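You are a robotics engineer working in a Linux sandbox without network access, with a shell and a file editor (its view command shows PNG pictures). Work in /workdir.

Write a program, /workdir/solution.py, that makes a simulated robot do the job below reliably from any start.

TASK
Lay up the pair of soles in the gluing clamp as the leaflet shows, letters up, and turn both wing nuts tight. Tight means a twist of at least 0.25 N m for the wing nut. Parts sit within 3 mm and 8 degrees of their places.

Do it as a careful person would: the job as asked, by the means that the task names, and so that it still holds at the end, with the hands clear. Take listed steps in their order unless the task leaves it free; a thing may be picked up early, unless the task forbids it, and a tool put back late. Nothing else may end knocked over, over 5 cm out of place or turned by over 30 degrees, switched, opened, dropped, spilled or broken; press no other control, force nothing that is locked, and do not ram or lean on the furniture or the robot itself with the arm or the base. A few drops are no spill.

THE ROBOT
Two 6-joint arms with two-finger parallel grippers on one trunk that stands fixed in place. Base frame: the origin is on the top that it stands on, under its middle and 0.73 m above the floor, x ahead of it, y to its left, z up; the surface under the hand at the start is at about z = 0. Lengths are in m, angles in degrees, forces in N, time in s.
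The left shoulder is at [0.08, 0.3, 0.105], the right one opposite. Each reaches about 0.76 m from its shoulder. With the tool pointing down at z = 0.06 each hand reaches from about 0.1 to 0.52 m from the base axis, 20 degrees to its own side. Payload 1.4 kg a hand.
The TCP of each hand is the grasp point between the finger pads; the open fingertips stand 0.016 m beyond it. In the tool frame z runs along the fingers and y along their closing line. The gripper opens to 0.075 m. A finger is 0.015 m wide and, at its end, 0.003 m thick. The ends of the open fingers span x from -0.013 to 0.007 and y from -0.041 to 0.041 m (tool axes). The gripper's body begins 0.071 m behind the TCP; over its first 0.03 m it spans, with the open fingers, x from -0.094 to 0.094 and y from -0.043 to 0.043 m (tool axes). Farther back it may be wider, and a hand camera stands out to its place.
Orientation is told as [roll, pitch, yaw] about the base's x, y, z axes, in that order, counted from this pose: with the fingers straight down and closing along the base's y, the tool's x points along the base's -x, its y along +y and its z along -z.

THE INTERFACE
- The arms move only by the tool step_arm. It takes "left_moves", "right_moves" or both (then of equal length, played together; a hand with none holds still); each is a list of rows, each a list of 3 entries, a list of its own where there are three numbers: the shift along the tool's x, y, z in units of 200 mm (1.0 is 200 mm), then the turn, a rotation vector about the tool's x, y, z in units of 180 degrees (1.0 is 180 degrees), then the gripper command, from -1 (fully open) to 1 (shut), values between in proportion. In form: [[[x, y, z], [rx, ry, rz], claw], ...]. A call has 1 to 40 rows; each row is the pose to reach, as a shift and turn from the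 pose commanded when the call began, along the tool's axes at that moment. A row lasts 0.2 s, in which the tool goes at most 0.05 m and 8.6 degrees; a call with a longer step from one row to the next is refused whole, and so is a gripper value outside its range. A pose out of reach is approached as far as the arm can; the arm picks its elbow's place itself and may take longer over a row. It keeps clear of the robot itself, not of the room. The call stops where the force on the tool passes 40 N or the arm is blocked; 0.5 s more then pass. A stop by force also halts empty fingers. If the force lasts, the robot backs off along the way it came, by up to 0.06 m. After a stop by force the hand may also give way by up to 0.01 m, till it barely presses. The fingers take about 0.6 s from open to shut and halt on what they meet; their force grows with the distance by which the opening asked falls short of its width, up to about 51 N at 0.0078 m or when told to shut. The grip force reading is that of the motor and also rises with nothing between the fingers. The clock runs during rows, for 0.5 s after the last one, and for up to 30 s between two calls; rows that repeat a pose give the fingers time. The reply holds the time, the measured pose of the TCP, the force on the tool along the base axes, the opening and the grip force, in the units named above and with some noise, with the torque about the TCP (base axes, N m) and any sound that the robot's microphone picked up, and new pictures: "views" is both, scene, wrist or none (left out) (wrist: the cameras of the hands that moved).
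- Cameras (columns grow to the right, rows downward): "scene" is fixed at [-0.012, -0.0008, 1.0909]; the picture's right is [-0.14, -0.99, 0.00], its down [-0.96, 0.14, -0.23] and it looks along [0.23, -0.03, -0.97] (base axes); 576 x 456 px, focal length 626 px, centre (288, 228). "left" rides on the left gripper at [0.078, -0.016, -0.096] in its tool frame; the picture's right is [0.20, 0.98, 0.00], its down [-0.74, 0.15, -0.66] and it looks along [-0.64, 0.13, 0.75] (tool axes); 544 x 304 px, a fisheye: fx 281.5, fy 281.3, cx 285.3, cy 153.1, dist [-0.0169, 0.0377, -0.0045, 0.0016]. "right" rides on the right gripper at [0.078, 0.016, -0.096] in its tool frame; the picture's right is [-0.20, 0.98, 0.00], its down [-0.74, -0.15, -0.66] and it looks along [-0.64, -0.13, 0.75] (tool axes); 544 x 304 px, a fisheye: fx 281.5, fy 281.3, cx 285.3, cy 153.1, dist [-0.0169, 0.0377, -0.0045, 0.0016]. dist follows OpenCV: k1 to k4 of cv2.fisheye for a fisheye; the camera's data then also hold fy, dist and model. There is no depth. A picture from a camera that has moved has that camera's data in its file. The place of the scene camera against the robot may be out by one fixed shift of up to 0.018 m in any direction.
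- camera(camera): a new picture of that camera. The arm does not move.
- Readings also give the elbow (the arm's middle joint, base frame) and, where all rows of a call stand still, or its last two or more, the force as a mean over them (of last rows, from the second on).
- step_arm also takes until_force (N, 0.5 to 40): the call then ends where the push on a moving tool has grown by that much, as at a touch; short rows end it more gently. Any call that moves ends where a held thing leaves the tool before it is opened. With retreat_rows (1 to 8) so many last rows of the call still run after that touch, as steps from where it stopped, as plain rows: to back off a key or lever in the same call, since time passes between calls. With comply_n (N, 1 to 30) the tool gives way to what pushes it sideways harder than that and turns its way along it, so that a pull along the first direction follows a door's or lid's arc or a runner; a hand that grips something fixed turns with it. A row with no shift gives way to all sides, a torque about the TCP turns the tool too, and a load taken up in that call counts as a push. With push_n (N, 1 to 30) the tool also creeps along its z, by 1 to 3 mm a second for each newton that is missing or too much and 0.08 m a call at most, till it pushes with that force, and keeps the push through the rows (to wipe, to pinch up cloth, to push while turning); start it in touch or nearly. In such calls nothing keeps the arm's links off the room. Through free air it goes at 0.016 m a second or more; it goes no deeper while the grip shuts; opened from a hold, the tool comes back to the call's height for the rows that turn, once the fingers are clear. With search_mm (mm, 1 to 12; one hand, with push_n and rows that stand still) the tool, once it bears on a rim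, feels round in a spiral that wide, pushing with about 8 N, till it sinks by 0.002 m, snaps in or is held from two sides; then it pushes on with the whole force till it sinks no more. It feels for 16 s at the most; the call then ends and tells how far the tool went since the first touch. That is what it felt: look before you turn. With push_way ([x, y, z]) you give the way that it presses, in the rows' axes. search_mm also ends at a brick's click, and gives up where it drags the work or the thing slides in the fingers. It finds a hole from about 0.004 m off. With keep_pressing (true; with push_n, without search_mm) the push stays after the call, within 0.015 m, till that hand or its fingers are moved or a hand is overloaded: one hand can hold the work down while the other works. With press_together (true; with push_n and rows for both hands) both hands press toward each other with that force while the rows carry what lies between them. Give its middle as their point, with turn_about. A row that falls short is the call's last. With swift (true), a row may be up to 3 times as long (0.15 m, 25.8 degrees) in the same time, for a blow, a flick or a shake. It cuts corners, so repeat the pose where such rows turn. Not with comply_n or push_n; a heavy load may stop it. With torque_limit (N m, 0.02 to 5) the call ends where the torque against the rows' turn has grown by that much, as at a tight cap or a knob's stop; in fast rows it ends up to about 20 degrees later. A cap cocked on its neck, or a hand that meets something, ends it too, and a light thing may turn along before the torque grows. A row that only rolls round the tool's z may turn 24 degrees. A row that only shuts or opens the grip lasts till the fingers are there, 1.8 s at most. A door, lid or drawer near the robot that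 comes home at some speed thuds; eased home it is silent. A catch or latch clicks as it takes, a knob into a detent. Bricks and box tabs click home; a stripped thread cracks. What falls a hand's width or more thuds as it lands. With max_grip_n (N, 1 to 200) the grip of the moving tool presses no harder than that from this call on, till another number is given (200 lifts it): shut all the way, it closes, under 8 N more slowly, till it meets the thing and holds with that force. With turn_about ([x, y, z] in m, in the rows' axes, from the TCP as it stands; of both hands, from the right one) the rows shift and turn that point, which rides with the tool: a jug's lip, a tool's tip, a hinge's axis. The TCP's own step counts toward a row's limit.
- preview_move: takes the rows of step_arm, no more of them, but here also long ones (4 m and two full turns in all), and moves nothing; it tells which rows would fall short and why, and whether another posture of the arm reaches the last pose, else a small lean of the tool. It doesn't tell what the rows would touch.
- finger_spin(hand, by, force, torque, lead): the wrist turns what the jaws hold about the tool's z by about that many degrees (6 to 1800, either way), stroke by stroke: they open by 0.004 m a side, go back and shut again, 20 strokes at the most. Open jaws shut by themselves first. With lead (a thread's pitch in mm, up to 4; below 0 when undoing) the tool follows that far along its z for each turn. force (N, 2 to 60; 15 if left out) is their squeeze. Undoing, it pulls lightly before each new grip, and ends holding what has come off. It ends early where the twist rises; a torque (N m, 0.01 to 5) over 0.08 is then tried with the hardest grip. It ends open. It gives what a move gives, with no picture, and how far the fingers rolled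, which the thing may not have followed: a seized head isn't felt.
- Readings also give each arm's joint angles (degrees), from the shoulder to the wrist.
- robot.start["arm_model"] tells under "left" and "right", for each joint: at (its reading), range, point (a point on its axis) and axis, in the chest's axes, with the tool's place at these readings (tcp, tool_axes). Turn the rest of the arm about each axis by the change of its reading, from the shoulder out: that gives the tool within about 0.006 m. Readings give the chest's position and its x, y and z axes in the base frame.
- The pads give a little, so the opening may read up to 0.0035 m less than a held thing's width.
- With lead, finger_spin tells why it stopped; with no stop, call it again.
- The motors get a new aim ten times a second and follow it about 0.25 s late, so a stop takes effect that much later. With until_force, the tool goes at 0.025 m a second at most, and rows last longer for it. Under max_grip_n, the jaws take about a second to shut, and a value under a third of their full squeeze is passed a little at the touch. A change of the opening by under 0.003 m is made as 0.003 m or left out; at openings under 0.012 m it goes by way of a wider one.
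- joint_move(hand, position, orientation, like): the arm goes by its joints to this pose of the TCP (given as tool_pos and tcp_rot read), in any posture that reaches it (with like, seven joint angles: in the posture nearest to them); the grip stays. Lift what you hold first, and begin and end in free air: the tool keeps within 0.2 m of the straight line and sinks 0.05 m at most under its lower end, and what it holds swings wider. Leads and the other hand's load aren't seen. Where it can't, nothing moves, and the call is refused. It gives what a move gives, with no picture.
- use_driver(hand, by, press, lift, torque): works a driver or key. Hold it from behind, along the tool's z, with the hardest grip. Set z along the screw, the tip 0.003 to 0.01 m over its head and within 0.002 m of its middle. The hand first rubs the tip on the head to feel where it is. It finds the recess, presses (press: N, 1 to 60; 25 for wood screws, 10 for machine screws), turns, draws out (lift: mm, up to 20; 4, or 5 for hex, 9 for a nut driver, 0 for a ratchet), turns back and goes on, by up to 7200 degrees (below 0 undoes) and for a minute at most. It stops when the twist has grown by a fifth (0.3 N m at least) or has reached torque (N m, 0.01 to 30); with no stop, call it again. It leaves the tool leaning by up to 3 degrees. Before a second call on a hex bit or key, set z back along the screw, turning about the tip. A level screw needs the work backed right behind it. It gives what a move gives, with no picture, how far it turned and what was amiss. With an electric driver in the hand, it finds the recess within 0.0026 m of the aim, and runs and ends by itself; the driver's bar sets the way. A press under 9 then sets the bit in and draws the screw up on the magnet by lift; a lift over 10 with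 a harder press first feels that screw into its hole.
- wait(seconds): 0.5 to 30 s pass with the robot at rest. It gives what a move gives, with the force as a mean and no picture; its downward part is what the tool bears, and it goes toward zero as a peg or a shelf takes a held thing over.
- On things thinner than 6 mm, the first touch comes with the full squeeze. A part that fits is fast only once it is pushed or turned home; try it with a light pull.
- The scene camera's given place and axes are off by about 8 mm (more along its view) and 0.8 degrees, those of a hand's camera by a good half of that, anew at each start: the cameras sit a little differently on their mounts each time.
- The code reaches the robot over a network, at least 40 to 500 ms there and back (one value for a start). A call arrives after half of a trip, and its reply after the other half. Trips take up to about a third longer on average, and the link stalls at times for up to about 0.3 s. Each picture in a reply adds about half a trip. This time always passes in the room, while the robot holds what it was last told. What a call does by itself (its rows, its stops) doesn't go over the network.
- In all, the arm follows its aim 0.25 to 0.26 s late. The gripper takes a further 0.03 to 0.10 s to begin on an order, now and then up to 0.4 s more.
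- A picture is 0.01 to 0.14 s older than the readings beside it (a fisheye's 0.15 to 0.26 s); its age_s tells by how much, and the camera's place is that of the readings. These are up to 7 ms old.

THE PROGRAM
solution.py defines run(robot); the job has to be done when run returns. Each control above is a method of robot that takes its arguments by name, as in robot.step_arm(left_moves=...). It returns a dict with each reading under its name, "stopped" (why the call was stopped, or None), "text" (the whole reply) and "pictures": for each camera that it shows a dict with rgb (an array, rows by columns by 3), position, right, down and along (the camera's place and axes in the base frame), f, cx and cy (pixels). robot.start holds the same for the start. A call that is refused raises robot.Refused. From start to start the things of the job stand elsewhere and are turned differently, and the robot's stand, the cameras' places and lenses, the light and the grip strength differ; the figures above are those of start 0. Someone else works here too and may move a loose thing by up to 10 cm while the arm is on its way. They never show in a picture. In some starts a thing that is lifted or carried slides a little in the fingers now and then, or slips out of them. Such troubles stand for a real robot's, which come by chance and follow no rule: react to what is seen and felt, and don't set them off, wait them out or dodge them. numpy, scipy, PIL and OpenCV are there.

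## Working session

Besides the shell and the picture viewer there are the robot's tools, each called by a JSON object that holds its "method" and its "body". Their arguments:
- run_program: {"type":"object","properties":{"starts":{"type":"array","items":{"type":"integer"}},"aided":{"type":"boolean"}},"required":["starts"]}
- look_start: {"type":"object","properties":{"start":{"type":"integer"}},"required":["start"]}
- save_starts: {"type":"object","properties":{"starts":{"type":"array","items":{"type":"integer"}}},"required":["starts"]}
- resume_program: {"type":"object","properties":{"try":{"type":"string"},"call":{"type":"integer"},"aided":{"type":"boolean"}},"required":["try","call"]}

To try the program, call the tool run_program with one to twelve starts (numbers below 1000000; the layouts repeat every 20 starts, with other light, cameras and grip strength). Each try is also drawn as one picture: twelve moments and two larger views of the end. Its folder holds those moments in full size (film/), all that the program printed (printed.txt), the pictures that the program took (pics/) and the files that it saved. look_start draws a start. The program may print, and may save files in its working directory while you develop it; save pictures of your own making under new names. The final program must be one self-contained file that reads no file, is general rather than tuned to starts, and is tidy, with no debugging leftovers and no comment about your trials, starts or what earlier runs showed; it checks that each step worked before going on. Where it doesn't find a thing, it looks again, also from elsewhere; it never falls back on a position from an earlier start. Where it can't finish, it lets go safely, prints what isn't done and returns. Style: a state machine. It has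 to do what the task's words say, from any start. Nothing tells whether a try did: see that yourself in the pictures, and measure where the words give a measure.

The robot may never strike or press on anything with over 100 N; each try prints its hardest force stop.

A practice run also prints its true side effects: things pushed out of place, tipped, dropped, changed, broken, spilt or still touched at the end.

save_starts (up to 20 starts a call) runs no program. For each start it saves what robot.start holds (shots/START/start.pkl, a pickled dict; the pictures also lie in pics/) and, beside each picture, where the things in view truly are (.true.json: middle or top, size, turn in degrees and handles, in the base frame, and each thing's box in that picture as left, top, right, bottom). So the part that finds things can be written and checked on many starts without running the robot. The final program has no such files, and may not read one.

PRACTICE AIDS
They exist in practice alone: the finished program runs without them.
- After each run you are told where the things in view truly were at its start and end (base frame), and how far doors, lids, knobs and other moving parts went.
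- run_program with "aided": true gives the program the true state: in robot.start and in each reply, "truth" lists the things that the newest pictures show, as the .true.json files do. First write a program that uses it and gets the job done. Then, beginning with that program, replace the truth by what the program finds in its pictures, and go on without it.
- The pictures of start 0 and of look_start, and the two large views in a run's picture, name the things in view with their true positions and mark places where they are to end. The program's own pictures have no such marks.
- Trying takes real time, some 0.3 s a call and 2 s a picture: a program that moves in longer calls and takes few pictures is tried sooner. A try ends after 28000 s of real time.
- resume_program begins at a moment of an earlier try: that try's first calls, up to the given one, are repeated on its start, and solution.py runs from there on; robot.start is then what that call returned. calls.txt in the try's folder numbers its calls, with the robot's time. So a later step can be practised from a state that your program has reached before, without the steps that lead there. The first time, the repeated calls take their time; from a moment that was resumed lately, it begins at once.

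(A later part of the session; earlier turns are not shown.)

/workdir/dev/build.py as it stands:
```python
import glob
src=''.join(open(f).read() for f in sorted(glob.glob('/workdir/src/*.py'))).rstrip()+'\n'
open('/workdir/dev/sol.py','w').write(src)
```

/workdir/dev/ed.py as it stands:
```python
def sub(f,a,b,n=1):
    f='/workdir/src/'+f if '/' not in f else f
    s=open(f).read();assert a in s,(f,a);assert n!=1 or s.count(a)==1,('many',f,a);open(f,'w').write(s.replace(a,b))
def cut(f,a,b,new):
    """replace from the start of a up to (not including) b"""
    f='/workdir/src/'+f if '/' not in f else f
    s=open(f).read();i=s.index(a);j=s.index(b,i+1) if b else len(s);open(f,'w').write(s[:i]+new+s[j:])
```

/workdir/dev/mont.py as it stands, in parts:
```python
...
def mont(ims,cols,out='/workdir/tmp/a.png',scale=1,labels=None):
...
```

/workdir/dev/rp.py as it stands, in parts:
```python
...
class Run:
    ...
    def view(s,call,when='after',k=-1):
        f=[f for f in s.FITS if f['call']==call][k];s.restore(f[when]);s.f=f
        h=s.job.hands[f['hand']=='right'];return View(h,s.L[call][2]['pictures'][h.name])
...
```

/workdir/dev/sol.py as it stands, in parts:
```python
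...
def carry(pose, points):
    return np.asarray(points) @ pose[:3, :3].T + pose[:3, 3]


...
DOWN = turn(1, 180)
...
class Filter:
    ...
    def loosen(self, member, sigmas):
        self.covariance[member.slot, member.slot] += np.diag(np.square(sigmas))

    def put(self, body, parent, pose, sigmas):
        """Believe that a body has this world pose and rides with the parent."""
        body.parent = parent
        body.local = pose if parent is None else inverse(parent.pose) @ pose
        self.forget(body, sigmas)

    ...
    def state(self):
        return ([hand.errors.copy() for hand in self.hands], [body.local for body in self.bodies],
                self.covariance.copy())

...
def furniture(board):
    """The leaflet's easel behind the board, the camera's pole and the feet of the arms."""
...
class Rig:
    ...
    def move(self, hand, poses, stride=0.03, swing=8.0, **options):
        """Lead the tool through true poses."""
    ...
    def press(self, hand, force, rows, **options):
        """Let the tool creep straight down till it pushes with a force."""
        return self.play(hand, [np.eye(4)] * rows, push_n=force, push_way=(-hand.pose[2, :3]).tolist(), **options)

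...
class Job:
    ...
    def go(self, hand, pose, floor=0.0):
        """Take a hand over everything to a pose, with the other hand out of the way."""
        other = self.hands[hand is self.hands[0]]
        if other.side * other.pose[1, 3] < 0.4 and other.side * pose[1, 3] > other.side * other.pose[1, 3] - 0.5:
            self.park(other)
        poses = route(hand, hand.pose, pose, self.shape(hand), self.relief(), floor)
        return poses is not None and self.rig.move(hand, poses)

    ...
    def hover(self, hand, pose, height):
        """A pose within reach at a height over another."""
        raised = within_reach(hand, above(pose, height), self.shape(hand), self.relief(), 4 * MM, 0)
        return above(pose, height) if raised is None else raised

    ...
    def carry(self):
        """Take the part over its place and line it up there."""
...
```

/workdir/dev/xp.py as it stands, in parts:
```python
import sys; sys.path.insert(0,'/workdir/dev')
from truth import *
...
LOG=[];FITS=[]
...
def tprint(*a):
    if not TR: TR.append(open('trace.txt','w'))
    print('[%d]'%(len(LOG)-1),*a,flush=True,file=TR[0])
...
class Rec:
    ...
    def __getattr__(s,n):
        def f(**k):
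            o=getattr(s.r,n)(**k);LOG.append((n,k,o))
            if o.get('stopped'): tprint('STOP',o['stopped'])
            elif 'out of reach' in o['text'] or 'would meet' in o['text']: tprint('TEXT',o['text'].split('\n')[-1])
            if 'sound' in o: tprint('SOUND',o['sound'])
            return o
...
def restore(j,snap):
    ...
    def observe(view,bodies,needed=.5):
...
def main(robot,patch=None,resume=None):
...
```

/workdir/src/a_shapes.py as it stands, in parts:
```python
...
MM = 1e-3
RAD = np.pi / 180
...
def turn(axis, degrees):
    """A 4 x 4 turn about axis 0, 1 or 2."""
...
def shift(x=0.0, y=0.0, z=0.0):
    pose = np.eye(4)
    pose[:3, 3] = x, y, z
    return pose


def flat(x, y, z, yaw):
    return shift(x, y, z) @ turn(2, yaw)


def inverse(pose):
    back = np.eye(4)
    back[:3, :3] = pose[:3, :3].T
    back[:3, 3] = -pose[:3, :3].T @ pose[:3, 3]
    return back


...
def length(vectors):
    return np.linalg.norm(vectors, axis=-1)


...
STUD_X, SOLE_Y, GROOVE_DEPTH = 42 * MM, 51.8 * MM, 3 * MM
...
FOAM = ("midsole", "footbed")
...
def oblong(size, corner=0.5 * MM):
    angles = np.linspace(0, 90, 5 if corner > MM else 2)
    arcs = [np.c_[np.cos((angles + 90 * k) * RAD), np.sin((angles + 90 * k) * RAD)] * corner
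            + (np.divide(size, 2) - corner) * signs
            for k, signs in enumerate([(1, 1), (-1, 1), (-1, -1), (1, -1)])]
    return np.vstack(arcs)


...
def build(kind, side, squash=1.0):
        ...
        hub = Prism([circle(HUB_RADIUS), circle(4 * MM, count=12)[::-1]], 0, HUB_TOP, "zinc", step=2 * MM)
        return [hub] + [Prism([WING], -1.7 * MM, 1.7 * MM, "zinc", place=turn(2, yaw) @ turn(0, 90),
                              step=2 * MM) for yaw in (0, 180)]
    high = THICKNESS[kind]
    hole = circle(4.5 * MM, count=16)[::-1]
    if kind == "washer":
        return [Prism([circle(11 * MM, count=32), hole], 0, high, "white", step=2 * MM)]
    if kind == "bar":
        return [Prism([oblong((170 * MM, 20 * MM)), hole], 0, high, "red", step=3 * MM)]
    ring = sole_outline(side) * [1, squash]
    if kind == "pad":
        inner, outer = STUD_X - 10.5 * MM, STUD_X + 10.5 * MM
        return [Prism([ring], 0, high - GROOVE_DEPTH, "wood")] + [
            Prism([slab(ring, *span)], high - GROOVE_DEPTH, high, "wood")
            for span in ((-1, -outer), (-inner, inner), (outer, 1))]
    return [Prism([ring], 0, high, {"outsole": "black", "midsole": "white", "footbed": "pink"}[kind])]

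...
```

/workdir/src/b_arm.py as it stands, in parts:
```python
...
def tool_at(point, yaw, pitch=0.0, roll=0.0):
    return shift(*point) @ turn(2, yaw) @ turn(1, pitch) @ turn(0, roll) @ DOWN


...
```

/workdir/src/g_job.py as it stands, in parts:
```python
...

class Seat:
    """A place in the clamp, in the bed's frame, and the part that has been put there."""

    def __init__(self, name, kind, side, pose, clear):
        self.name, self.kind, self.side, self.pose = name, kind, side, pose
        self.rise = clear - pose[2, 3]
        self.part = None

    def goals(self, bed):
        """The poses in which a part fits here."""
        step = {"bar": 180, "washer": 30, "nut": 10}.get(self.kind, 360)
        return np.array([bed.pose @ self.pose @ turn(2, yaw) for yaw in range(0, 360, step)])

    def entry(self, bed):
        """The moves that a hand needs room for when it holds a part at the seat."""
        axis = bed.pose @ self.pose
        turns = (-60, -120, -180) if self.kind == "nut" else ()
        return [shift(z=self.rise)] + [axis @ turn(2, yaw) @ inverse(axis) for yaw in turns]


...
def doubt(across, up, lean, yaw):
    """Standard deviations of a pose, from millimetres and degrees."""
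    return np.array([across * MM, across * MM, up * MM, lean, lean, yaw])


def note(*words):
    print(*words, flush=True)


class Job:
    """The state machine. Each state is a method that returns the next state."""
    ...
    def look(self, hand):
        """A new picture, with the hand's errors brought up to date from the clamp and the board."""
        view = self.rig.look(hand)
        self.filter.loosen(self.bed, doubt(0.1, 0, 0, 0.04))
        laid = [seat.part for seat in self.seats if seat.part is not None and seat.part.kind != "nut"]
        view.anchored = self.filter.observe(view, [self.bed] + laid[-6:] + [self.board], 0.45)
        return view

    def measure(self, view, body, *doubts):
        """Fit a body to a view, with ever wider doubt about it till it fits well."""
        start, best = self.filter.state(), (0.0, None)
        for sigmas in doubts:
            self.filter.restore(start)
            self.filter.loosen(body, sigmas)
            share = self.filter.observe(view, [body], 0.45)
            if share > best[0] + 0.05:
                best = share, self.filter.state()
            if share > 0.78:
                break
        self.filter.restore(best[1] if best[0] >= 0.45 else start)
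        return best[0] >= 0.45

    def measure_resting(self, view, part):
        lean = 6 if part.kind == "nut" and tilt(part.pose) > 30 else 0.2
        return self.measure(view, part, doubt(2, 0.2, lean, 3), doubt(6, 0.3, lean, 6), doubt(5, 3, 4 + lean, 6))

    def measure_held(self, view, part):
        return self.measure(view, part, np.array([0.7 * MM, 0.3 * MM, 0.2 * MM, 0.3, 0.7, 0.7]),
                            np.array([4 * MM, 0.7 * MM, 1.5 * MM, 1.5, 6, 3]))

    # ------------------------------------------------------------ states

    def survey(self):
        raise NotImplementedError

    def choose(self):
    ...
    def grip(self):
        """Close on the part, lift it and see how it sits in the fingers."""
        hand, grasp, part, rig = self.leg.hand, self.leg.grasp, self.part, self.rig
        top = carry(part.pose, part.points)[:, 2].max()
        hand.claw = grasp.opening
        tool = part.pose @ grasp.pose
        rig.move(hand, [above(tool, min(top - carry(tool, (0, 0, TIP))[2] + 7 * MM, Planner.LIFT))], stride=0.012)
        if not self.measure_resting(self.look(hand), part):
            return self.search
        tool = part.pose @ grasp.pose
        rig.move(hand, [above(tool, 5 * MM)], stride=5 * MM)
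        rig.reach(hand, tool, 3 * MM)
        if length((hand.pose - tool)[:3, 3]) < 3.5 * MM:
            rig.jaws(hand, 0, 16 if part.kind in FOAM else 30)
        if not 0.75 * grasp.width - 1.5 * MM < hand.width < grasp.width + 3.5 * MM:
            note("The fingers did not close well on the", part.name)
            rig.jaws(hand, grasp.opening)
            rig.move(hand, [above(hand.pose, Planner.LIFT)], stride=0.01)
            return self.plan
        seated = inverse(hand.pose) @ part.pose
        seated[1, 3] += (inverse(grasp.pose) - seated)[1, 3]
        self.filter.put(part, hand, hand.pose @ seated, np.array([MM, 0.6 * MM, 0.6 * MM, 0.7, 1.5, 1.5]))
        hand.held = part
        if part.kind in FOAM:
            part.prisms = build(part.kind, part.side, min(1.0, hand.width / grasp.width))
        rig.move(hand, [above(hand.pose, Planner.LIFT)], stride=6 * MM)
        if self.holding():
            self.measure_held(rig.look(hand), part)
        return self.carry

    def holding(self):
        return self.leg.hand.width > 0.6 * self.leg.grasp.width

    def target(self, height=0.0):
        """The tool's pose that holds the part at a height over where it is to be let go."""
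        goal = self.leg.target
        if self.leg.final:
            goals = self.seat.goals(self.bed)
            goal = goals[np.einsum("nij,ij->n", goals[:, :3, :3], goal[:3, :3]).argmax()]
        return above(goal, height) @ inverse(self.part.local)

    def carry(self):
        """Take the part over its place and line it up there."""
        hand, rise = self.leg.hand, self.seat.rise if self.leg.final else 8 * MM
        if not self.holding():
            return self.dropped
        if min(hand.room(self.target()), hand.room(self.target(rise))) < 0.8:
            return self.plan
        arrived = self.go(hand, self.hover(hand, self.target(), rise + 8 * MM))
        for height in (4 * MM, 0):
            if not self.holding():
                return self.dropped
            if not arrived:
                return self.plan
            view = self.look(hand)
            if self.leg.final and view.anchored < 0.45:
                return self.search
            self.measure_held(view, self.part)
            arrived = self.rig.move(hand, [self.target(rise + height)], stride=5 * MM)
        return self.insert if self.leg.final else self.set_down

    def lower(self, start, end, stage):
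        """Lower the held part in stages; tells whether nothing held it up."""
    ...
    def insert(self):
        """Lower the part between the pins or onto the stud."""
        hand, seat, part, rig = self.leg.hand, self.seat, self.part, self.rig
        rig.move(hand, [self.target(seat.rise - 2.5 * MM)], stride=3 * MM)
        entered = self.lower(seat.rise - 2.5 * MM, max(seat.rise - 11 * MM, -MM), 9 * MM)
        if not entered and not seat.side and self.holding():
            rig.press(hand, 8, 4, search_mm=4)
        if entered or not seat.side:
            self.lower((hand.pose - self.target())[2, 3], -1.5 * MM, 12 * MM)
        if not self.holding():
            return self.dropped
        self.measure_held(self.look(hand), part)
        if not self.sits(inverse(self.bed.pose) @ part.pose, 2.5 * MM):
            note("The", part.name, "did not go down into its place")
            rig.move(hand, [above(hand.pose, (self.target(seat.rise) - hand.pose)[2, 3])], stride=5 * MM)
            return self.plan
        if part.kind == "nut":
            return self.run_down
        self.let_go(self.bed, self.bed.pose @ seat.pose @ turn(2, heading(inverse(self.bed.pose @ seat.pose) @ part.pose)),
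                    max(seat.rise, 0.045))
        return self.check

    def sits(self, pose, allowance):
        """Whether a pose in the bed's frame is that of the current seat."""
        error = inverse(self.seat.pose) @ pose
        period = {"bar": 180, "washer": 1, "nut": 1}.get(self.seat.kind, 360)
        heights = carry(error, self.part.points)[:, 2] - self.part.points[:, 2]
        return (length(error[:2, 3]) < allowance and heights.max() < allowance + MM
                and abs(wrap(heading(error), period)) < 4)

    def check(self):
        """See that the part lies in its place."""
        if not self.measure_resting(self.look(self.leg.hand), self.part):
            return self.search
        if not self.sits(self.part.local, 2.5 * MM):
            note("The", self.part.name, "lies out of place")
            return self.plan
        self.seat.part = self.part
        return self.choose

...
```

```bash
cd /workdir; cp -r src bak/src_1229_2250; cat > tmp/e.py <<'EOF'
import sys; sys.path.insert(0,'/workdir/dev')
from ed import *
cut('g_job.py','    def measure(self, view, body, *doubts):','    def measure_resting','''    def measure(self, view, body, *doubts):
        """Fit a body to a view, with ever wider doubt about it while it fits badly."""
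        start, best = self.filter.state(), (0.0, None)
        for sigmas, enough in zip(doubts, (0.72, 0.6, 0)):
            self.filter.restore(start)
            self.filter.loosen(body, sigmas)
            share = self.filter.observe(view, [body], 0.45)
            if share > best[0] + 0.1 * (best[0] >= 0.45):
                best = share, self.filter.state()
            if best[0] > enough:
                break
        self.filter.restore(best[1] if best[0] >= 0.45 else start)
        return best[0] >= 0.45

    def likeliest(self, view, body, poses, sigmas):
        """Fit a body from each of several poses and keep the best; the first is favoured a little."""
        start, best = self.filter.state(), (-1.0, None)
        for index, pose in enumerate(poses):
            self.filter.restore(start)
            self.filter.put(body, body.parent, pose, sigmas)
            share = self.filter.observe(view, [body], 0) - 0.04 * (index > 0)
            if share > best[0]:
                best = share, self.filter.state()
        self.filter.restore(best[1] if best[0] >= 0.45 else start)
        return best[0] >= 0.45

''')
sub('g_job.py',"16 if part.kind in FOAM else 30)","GRIP.get(part.kind, 30))")
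sub('g_job.py','''class Seat:
''','''GRIP = {"midsole": 16, "footbed": 16, "bar": 200, "nut": 200}


class Seat:
''')
cut('g_job.py','        entered = self.lower(seat.rise - 2.5','        if not self.holding():\n            return self.dropped\n        self.measure_held(self.look(hand), part)','''        entered = self.lower(seat.rise - 2.5 * MM, max(seat.rise - 11 * MM, -MM), 3 * MM)
        if not entered and not seat.side and self.holding():
            rig.press(hand, 8, 4, search_mm=4)
        if entered or not seat.side:
            self.lower((hand.pose - self.target())[2, 3], -1.5 * MM, 10 * MM)
        if part.kind == "bar" and (hand.pose - self.target())[2, 3] < 5 * MM:
            self.work_in()
''')
sub('g_job.py','''    def sits(self''','''    def work_in(self):
        """Wag the bar on its stud, so that it finds the grooves and squares up the pads."""
        seat, tool = self.bed.pose @ self.seat.pose, self.target(-2 * MM)
        phases = np.arange(1, 39) * 30 * RAD
        poses = [seat @ flat(0, size * 2.5 * MM * np.sin(phase / 2 * 3), 0, size * 6 * np.sin(phase)) @ inverse(seat) @ tool
                 for phase, size in zip(phases, np.minimum(np.linspace(3, 0, len(phases)), 1))]
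        self.rig.move(self.leg.hand, poses)

    def sits(self''')
sub('g_job.py','''        if not self.measure_resting(self.look(self.leg.hand), self.part):
            return self.search
        if not self.sits(self.part.local, 2.5 * MM):''','''        view, part = self.look(self.leg.hand), self.part
        if part.kind == "bar":
            cocked = [shift(y=-y) @ turn(0, 9 * np.sign(y)) @ shift(y=y) for y in (0.01, -0.01)]
            poses = [part.pose @ change for change in [np.eye(4), shift(z=GROOVE_DEPTH)] + cocked]
            seen = self.likeliest(view, part, poses, doubt(0.8, 0.3, 0.3, 1.5))
        else:
            seen = self.measure_resting(view, part)
        if not seen:
            return self.search
        if not self.sits(part.local, 2.5 * MM, 2 * MM if part.kind == "bar" else 3.5 * MM):''')
sub('g_job.py','def sits(self, pose, allowance):','def sits(self, pose, across, up):')
sub('g_job.py','length(error[:2, 3]) < allowance and heights.max() < allowance + MM','length(error[:2, 3]) < across and heights.max() < up')
sub('g_job.py','part.pose, 2.5 * MM):\n            note("The", part.name, "did','part.pose, 2.5 * MM, 3.5 * MM):\n            note("The", part.name, "did')
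sub('a_shapes.py','oblong((170 * MM, 20 * MM))','oblong((169.4 * MM, 19.9 * MM))')
EOF
python3 tmp/e.py; python3 dev/build.py; cat > solution.py <<'EOF'
import sys; sys.path.insert(0,'/workdir/dev')
from xp import *
def patch(job,r):
    last={}
    grip0=job.grip
    def grip():
        last['pose']=job.part.pose; return grip0()
    def dropped():
        job.leg.hand.held=None; job.filter.put(job.part,None,last['pose'],doubt(4,.3,.2,3)); tprint('DROPPED'); return job.plan
    job.grip=grip; job.dropped=dropped
def run(robot): main(robot,patch,('014',282))
Job.TRIES=4
EOF
```

```text
(no output)
```

{"method": "resume_program", "body": {"try": "014_start4", "call": 282}}

```text
start 4: the program ran to its end; ended at 783 s after 126 calls; force stops 0; side effects: none; picture: runs/020_start4/film.png
truly, at the start (base frame, m): steel clamp bed middle [0.293, -0.116, 0.049], turned -90.0 degrees; black left outsole middle [0.291, 0.058, 0.021], turned -3.0 degrees; white left midsole middle [0.291, -0.292, 0.022], turned 2.0 degrees; pink left footbed middle [0.291, 0.156, 0.021], turned -2.0 degrees; left wooden pressure pad middle [0.452, 0.212, 0.019], turned 90.0 degrees; black right outsole middle [0.291, -0.485, 0.021], turned 3.0 degrees; white right midsole middle [0.291, 0.257, 0.022], turned -2.0 degrees; pink right footbed middle [0.291, -0.387, 0.021], turned 2.0 degrees; right wooden pressure pad middle [0.48, -0.447, 0.019], turned 136.0 degrees; red clamp bar middle [0.48, -0.011, 0.015], turned -90.0 degrees; white nylon washer middle [0.416, -0.294, 0.014], turned -126.0 degrees; red clamp bar middle [0.48, -0.221, 0.015], turned -90.0 degrees; white nylon washer middle [0.419, -0.1, 0.014], turned 26.0 degrees; wing nut middle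 [0.431, 0.004, 0.022], turned -90.0 degrees; wing nut middle [0.431, -0.236, 0.022], turned -90.0 degrees; teal work board middle [0.343, -0.116, 0.009], turned -90.0 degrees
truly, at the end (base frame, m): steel clamp bed middle [0.293, -0.116, 0.049], turned -90.0 degrees; black left outsole middle [0.293, -0.065, 0.022], turned -1.0 degrees; white left midsole middle [0.293, -0.064, 0.031], turned 0.0 degrees; pink left footbed middle [0.293, -0.064, 0.04], turned 1.0 degrees; left wooden pressure pad middle [0.294, -0.064, 0.052], turned 0.0 degrees; black right outsole middle [0.292, -0.168, 0.022], turned -1.0 degrees; white right midsole middle [0.293, -0.168, 0.031], turned -1.0 degrees; pink right footbed middle [0.292, -0.169, 0.04], turned -1.0 degrees; right wooden pressure pad middle [0.294, -0.168, 0.052], turned 0.0 degrees; red clamp bar middle [0.252, -0.115, 0.063], turned -91.0 degrees; white nylon washer middle [0.416, -0.294, 0.014], turned -126.0 degrees; red clamp bar middle [0.335, -0.115, 0.063], turned 90.0 degrees; white nylon washer middle [0.419, -0.1, 0.014], turned 26.0 degrees; wing nut middle [0.431, 0.004, 0.022], turned -90.0 degrees; wing nut middle [0.431, -0.236, 0.022], turned -90.0 degrees; teal work board middle [0.343, -0.116, 0.009], turned -90.0 degrees
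[311] The bar lies out of place
[330] The bar did not go down into its place
[373] The bar did not go down into its place
[388] The bar did not go down into its place
[408] No way found to carry the washer
[408] Not done: toe washer, heel washer, toe nut, heel nut
```

```bash
cd /workdir; cat runs/020*/trace.txt | cut -c1-170
```

```text
[282] ## Step: toe bar
[282] leg right final grasp (-0.0 0.0 18.0 | yaw 0.0 tilt 0.0) to (334.9 -121.7 57.9 | yaw 88.7 tilt 0.1)
[284]  fit bed q0.74 n310 d3.0mm 0.7deg
[284]  fit bar q0.92 n125 d9.0mm 1.2deg (478.7 -229.6 10.2 | yaw -91.2 tilt 0.1)
[284] approach -> plan
[284] leg right final grasp (-0.0 0.0 18.0 | yaw 0.0 tilt 0.0) to (335.1 -121.5 57.8 | yaw 88.7 tilt 0.1)
[286]  fit bed q0.77 n305 d0.8mm 0.2deg
[286]  fit bar q0.92 n119 d0.1mm 0.1deg (478.6 -229.6 10.2 | yaw -91.2 tilt 0.0)
[288]  fit bed q0.67 n230 d1.4mm 0.2deg
[288]  fit bar q0.62 n120 d0.2mm 0.1deg (478.9 -229.5 10.1 | yaw -91.3 tilt 0.1)
[288]  fit bar q0.62 n120 d0.3mm 0.0deg (478.9 -229.5 10.1 | yaw -91.3 tilt 0.1)
[293]  fit bar q0.88 n74 d0.9mm 0.2deg (478.1 -229.3 25.9 | yaw -91.2 tilt 0.4)
[293] grip width 19.7 inhand (0.9 -0.2 18.8 | yaw -0.2 tilt 0.3)
[296]  fit bed q0.80 n257 d3.3mm 0.6deg
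[296]  fit bar q0.83 n75 d0.3mm 0.1deg seat(0.1 -1.3 39.5 | yaw -0.4 tilt 0.3)
[298]  fit bed q0.77 n264 d0.5mm 0.1deg
[298]  fit bar q0.82 n68 d0.1mm 0.0deg seat(0.3 0.3 37.3 | yaw -0.0 tilt 0.1)
[308]  fit bed q0.64 n287 d0.5mm 0.4deg
[308]  fit bar q0.63 n62 d0.3mm 0.5deg seat(-1.2 -0.1 0.1 | yaw -0.3 tilt 1.0)
[308]  fit bar q0.68 n63 d1.7mm 0.8deg seat(-2.1 0.0 1.2 | yaw -0.3 tilt 1.4)
[311]  fit bed q0.73 n340 d0.7mm 0.2deg
[311]  fit bar q0.70 n90 d0.9mm 0.4deg seat(-0.8 -0.2 -0.1 | yaw -0.1 tilt 0.3)
[311]  fit bar q0.75 n76 d1.8mm 0.2deg seat(-1.7 -0.0 2.9 | yaw -0.1 tilt 0.0)
[311]  fit bar q0.62 n109 d1.6mm 0.2deg seat(-1.2 0.9 1.4 | yaw -0.1 tilt 8.9)
[311]  fit bar q0.68 n91 d2.0mm 0.3deg seat(-1.2 -1.5 1.5 | yaw -0.1 tilt 9.0)
[311] ## The bar lies out of place
[311] check -> plan
[311] leg right final grasp (-0.0 0.0 18.0 | yaw 0.0 tilt 0.0) to (335.8 -121.8 57.8 | yaw 88.7 tilt 0.1)
[313]  fit bed q0.75 n328 d0.4mm 0.3deg
[313]  fit bar q0.78 n81 d0.3mm 0.5deg seat(-2.0 0.1 2.9 | yaw 0.5 tilt 0.0)
[315]  fit bed q0.76 n271 d0.5mm 0.2deg
[315]  fit bar q0.70 n101 d0.7mm 0.4deg seat(-2.5 0.5 3.1 | yaw 0.1 tilt 0.1)
[315]  fit bar q0.70 n101 d0.8mm 0.4deg seat(-2.6 0.5 3.2 | yaw 0.1 tilt 0.1)
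[320]  fit bar q0.62 n63 d1.0mm 2.1deg seat(-2.0 0.5 19.5 | yaw -0.4 tilt 2.0)
[320]  fit bar q0.68 n62 d2.1mm 3.2deg seat(-0.3 0.4 20.0 | yaw -0.4 tilt 3.2)
[320] grip width 19.6 inhand (-0.8 -1.0 18.0 | yaw 0.5 tilt 2.0)
[322]  fit bed q0.80 n274 d0.8mm 0.2deg
[322]  fit bar q0.78 n67 d1.0mm 0.9deg seat(0.3 0.9 40.7 | yaw 0.3 tilt 0.8)
[324]  fit bed q0.79 n291 d0.7mm 0.1deg
[324]  fit bar q0.83 n71 d0.5mm 0.1deg seat(0.3 0.6 38.8 | yaw -0.3 tilt 0.6)
[328] STOP stopped in row 4 (right hand): it sank and bears again, or is held from two sides; the commanded pose is now the measured one
[330]  fit bed q0.66 n264 d1.4mm 0.4deg
[330]  fit bar q0.43 n65 d0.0mm 0.0deg seat(-1.6 -0.7 8.1 | yaw 0.4 tilt 0.9)
[330]  fit bar q0.45 n64 d0.7mm 0.3deg seat(-1.3 -0.8 7.5 | yaw 0.6 tilt 0.7)
[330] ## The bar did not go down into its place
[331] insert -> plan
[331] leg right final grasp (-1.1 -0.3 19.9 | yaw 0.0 tilt 1.1) to (335.7 -122.1 57.9 | yaw 88.7 tilt 0.1)
[333]  fit bed q0.79 n258 d1.4mm 0.3deg
[333]  fit bar q0.81 n73 d1.3mm 0.3deg seat(1.2 -1.6 38.3 | yaw -0.3 tilt 0.1)
[335]  fit bed q0.78 n259 d0.6mm 0.1deg
[335]  fit bar q0.79 n63 d0.1mm 0.1deg seat(0.5 -0.1 36.5 | yaw -0.3 tilt 0.2)
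[345]  fit bed q0.64 n266 d0.6mm 0.3deg
[345]  fit bar q0.56 n52 d0.0mm 0.1deg seat(-0.8 -0.2 -0.6 | yaw 0.1 tilt 0.6)
[345]  fit bar q0.58 n53 d0.2mm 0.2deg seat(-1.0 -0.2 -0.7 | yaw 0.1 tilt 0.5)
[348]  fit bed q0.70 n346 d0.7mm 0.2deg
[348]  fit bar q0.74 n87 d0.6mm 0.5deg seat(-0.5 -0.2 -0.1 | yaw 0.4 tilt 0.3)
[348]  fit bar q0.72 n82 d1.6mm 0.3deg seat(-1.5 -0.1 2.9 | yaw 0.4 tilt 0.1)
[348]  fit bar q0.67 n111 d1.3mm 0.3deg seat(-0.9 0.9 1.5 | yaw 0.3 tilt 8.9)
[348]  fit bar q0.71 n83 d2.0mm 0.4deg seat(-0.9 -1.6 1.5 | yaw 0.5 tilt 8.9)
[348] ## Step: heel bar
[348] leg right final grasp (5.5 -0.0 19.1 | yaw 180.0 tilt 20.0) to (251.8 -120.6 58.0 | yaw -91.3 tilt 0.1)
[350]  fit bed q0.82 n189 d1.5mm 0.4deg
[350]  fit bar q1.00 n95 d10.3mm 1.6deg (483.0 -20.5 9.9 | yaw -91.6 tilt 0.1)
[350] approach -> plan
[350] leg right final grasp (5.5 -0.0 19.1 | yaw 180.0 tilt 20.0) to (251.7 -120.7 58.0 | yaw -91.2 tilt 0.1)
[352]  fit bed q0.79 n194 d0.7mm 0.1deg
[352]  fit bar q1.00 n107 d0.2mm 0.0deg (482.9 -20.5 9.9 | yaw -91.6 tilt 0.1)
[354]  fit bed q0.80 n184 d1.4mm 0.3deg
[354]  fit bar q0.91 n121 d0.3mm 0.1deg (482.8 -20.5 9.9 | yaw -91.5 tilt 0.1)
[359]  fit bar q0.88 n78 d0.4mm 0.3deg (481.5 -21.1 27.8 | yaw -91.5 tilt 0.4)
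[359] grip width 19.6 inhand (5.7 0.3 19.5 | yaw 179.9 tilt 19.8)
[361]  fit bed q0.76 n361 d4.0mm 0.5deg
[361]  fit bar q0.97 n78 d0.2mm 0.2deg seat(-4.3 1.2 37.8 | yaw 179.7 tilt 1.1)
[363]  fit bed q0.75 n356 d0.6mm 0.1deg
[363]  fit bar q0.96 n77 d0.2mm 0.1deg seat(-1.4 1.6 38.2 | yaw -180.0 tilt 0.7)
[373]  fit bed q0.70 n375 d1.3mm 0.3deg
[373]  fit bar q0.68 n62 d0.6mm 1.1deg seat(2.5 -0.7 -0.7 | yaw 179.6 tilt 0.4)
[373]  fit bar q0.83 n60 d2.0mm 1.8deg seat(3.8 -0.7 -0.1 | yaw 179.6 tilt 1.0)
[373] ## The bar did not go down into its place
[374] insert -> plan
[374] leg right final grasp (8.4 0.4 18.5 | yaw 179.9 tilt 21.5) to (251.4 -120.9 58.0 | yaw -91.3 tilt 0.1)
[376]  fit bed q0.75 n352 d2.4mm 0.4deg
[376]  fit bar q0.96 n71 d2.3mm 0.8deg seat(-4.5 1.0 39.5 | yaw -179.5 tilt 0.3)
[378]  fit bed q0.78 n348 d1.7mm 0.3deg
[378]  fit bar q0.90 n73 d0.1mm 0.1deg seat(-1.4 -0.0 36.9 | yaw 179.7 tilt 0.4)
[388]  fit bed q0.67 n375 d0.8mm 0.3deg
[388]  fit bar q0.90 n59 d0.7mm 1.1deg seat(2.6 -0.8 -0.3 | yaw 179.7 tilt 0.4)
[388] ## The bar did not go down into its place
[389] insert -> plan
[389] leg right final grasp (6.5 0.3 18.0 | yaw 179.8 tilt 21.9) to (251.4 -121.0 58.0 | yaw -91.3 tilt 0.1)
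[391]  fit bed q0.76 n352 d2.1mm 0.3deg
[391]  fit bar q0.95 n75 d0.7mm 0.2deg seat(-2.9 0.8 39.6 | yaw 180.0 tilt 0.5)
[393]  fit bed q0.78 n352 d0.9mm 0.1deg
[393]  fit bar q0.92 n75 d0.1mm 0.0deg seat(-2.0 0.0 38.4 | yaw 179.9 tilt 0.5)
[403]  fit bed q0.66 n375 d0.7mm 0.2deg
[403]  fit bar q0.91 n53 d0.1mm 0.9deg seat(2.0 -0.5 -0.6 | yaw 179.5 tilt 0.3)
[406]  fit bed q0.81 n391 d2.4mm 0.3deg
[406]  fit bar q0.90 n79 d0.6mm 0.1deg seat(0.4 -0.5 0.1 | yaw 179.6 tilt 0.1)
[406]  fit bar q0.78 n81 d1.8mm 0.3deg seat(-1.7 -0.2 2.6 | yaw 179.7 tilt 0.1)
[406]  fit bar q0.80 n82 d2.0mm 0.2deg seat(-0.5 -1.7 1.5 | yaw 179.7 tilt 9.0)
[406]  fit bar q0.61 n96 d1.1mm 0.2deg seat(-0.6 0.7 1.4 | yaw 179.6 tilt 8.9)
[406] ## Step: toe washer
[406] leg right final grasp (-0.0 0.0 18.0 | yaw 0.0 tilt 0.0) to (335.2 -122.6 67.9 | yaw 88.7 tilt 0.1)
[408]  fit bed q0.85 n149 d1.5mm 0.4deg
[408]  fit washer q0.29 n62 d0.0mm 0.0deg (419.0 -100.0 10.0 | yaw 26.0 tilt 0.0)
[408]  fit washer q0.31 n62 d0.0mm 0.0deg (419.0 -100.0 10.0 | yaw 26.0 tilt 0.0)
[408]  fit washer q0.60 n55 d9.9mm 7.3deg (423.1 -107.3 4.9 | yaw 25.3 tilt 7.2)
[408] approach -> plan
[408] ## No way found to carry the washer
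[408] plan -> search
[408] search -> give_up
[408] ## Not done: toe washer, heel washer, toe nut, heel nut
[408] give_up -> None
[408] wall 703s clock 782.2
```

```bash
cd /workdir/dev; python3 - <<'EOF'
from rp import *
r=Run('020')
ims=[]
for c in (308,311,348,406):
    v=r.view(c,'after',0)
    P=carry(r.job.bed.pose,(.042 if c<400 else -.042,0,.055))
    ims.append(np.clip(v.image*1.5,0,255).astype(np.uint8))
mont(ims,2,scale=1.6,labels=[308,311,348,406])
EOF
```

```text
(no output)
```

View /workdir/tmp/a.png

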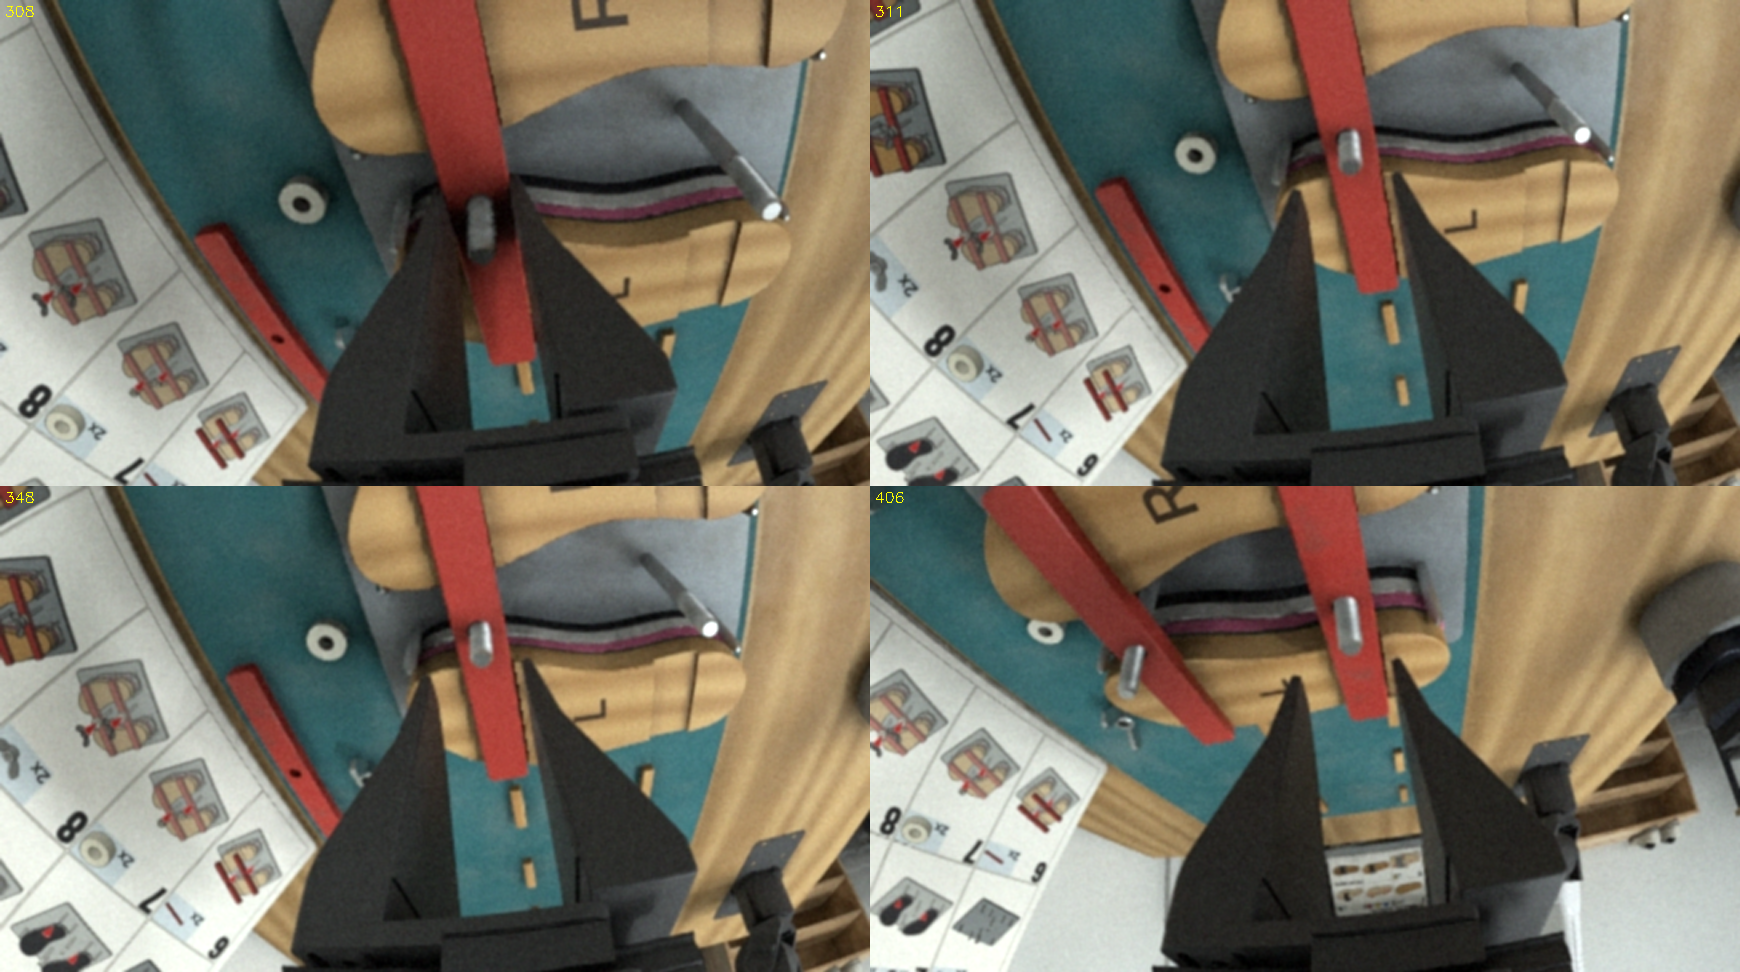

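```bash
cd /workdir; python3 - <<'EOF'
import sys; sys.path.insert(0,'/workdir/dev')
from ed import *
sub('/workdir/dev/xp.py',"            o=getattr(s.r,n)(**k);LOG.append((n,k,o))","            t=time.time();o=getattr(s.r,n)(**k);o['wall']=(t,time.time());LOG.append((n,k,o))")
EOF
cat > solution.py <<'EOF'
import sys; sys.path.insert(0,'/workdir/dev')
from xp import *
def patch(job,r):
    def survey():
        job.filter.furniture=furniture(type('B',(),{'pose':flat(.29,0,0,0)}))
        for h in job.hands:
            for x,y,yaw,pitch in ((.38,.47,10,-10),(.23,.48,10,0),(.22,.31,0,0),(.22,.14,-20,0),(.26,.10,-90,0),(.26,-.03,-90,0),(.38,.12,-20,-15)):
                T=tool_at((x,y*h.side,.145),yaw*h.side,pitch)
                ok=job.go(h,job.hover(h,T,0),.11);v=job.rig.look(h);tprint(ok,fmt(h.pose@DOWN))
    job.survey=survey
def run(robot): main(robot,patch)
EOF
```

```text
(no output)
```

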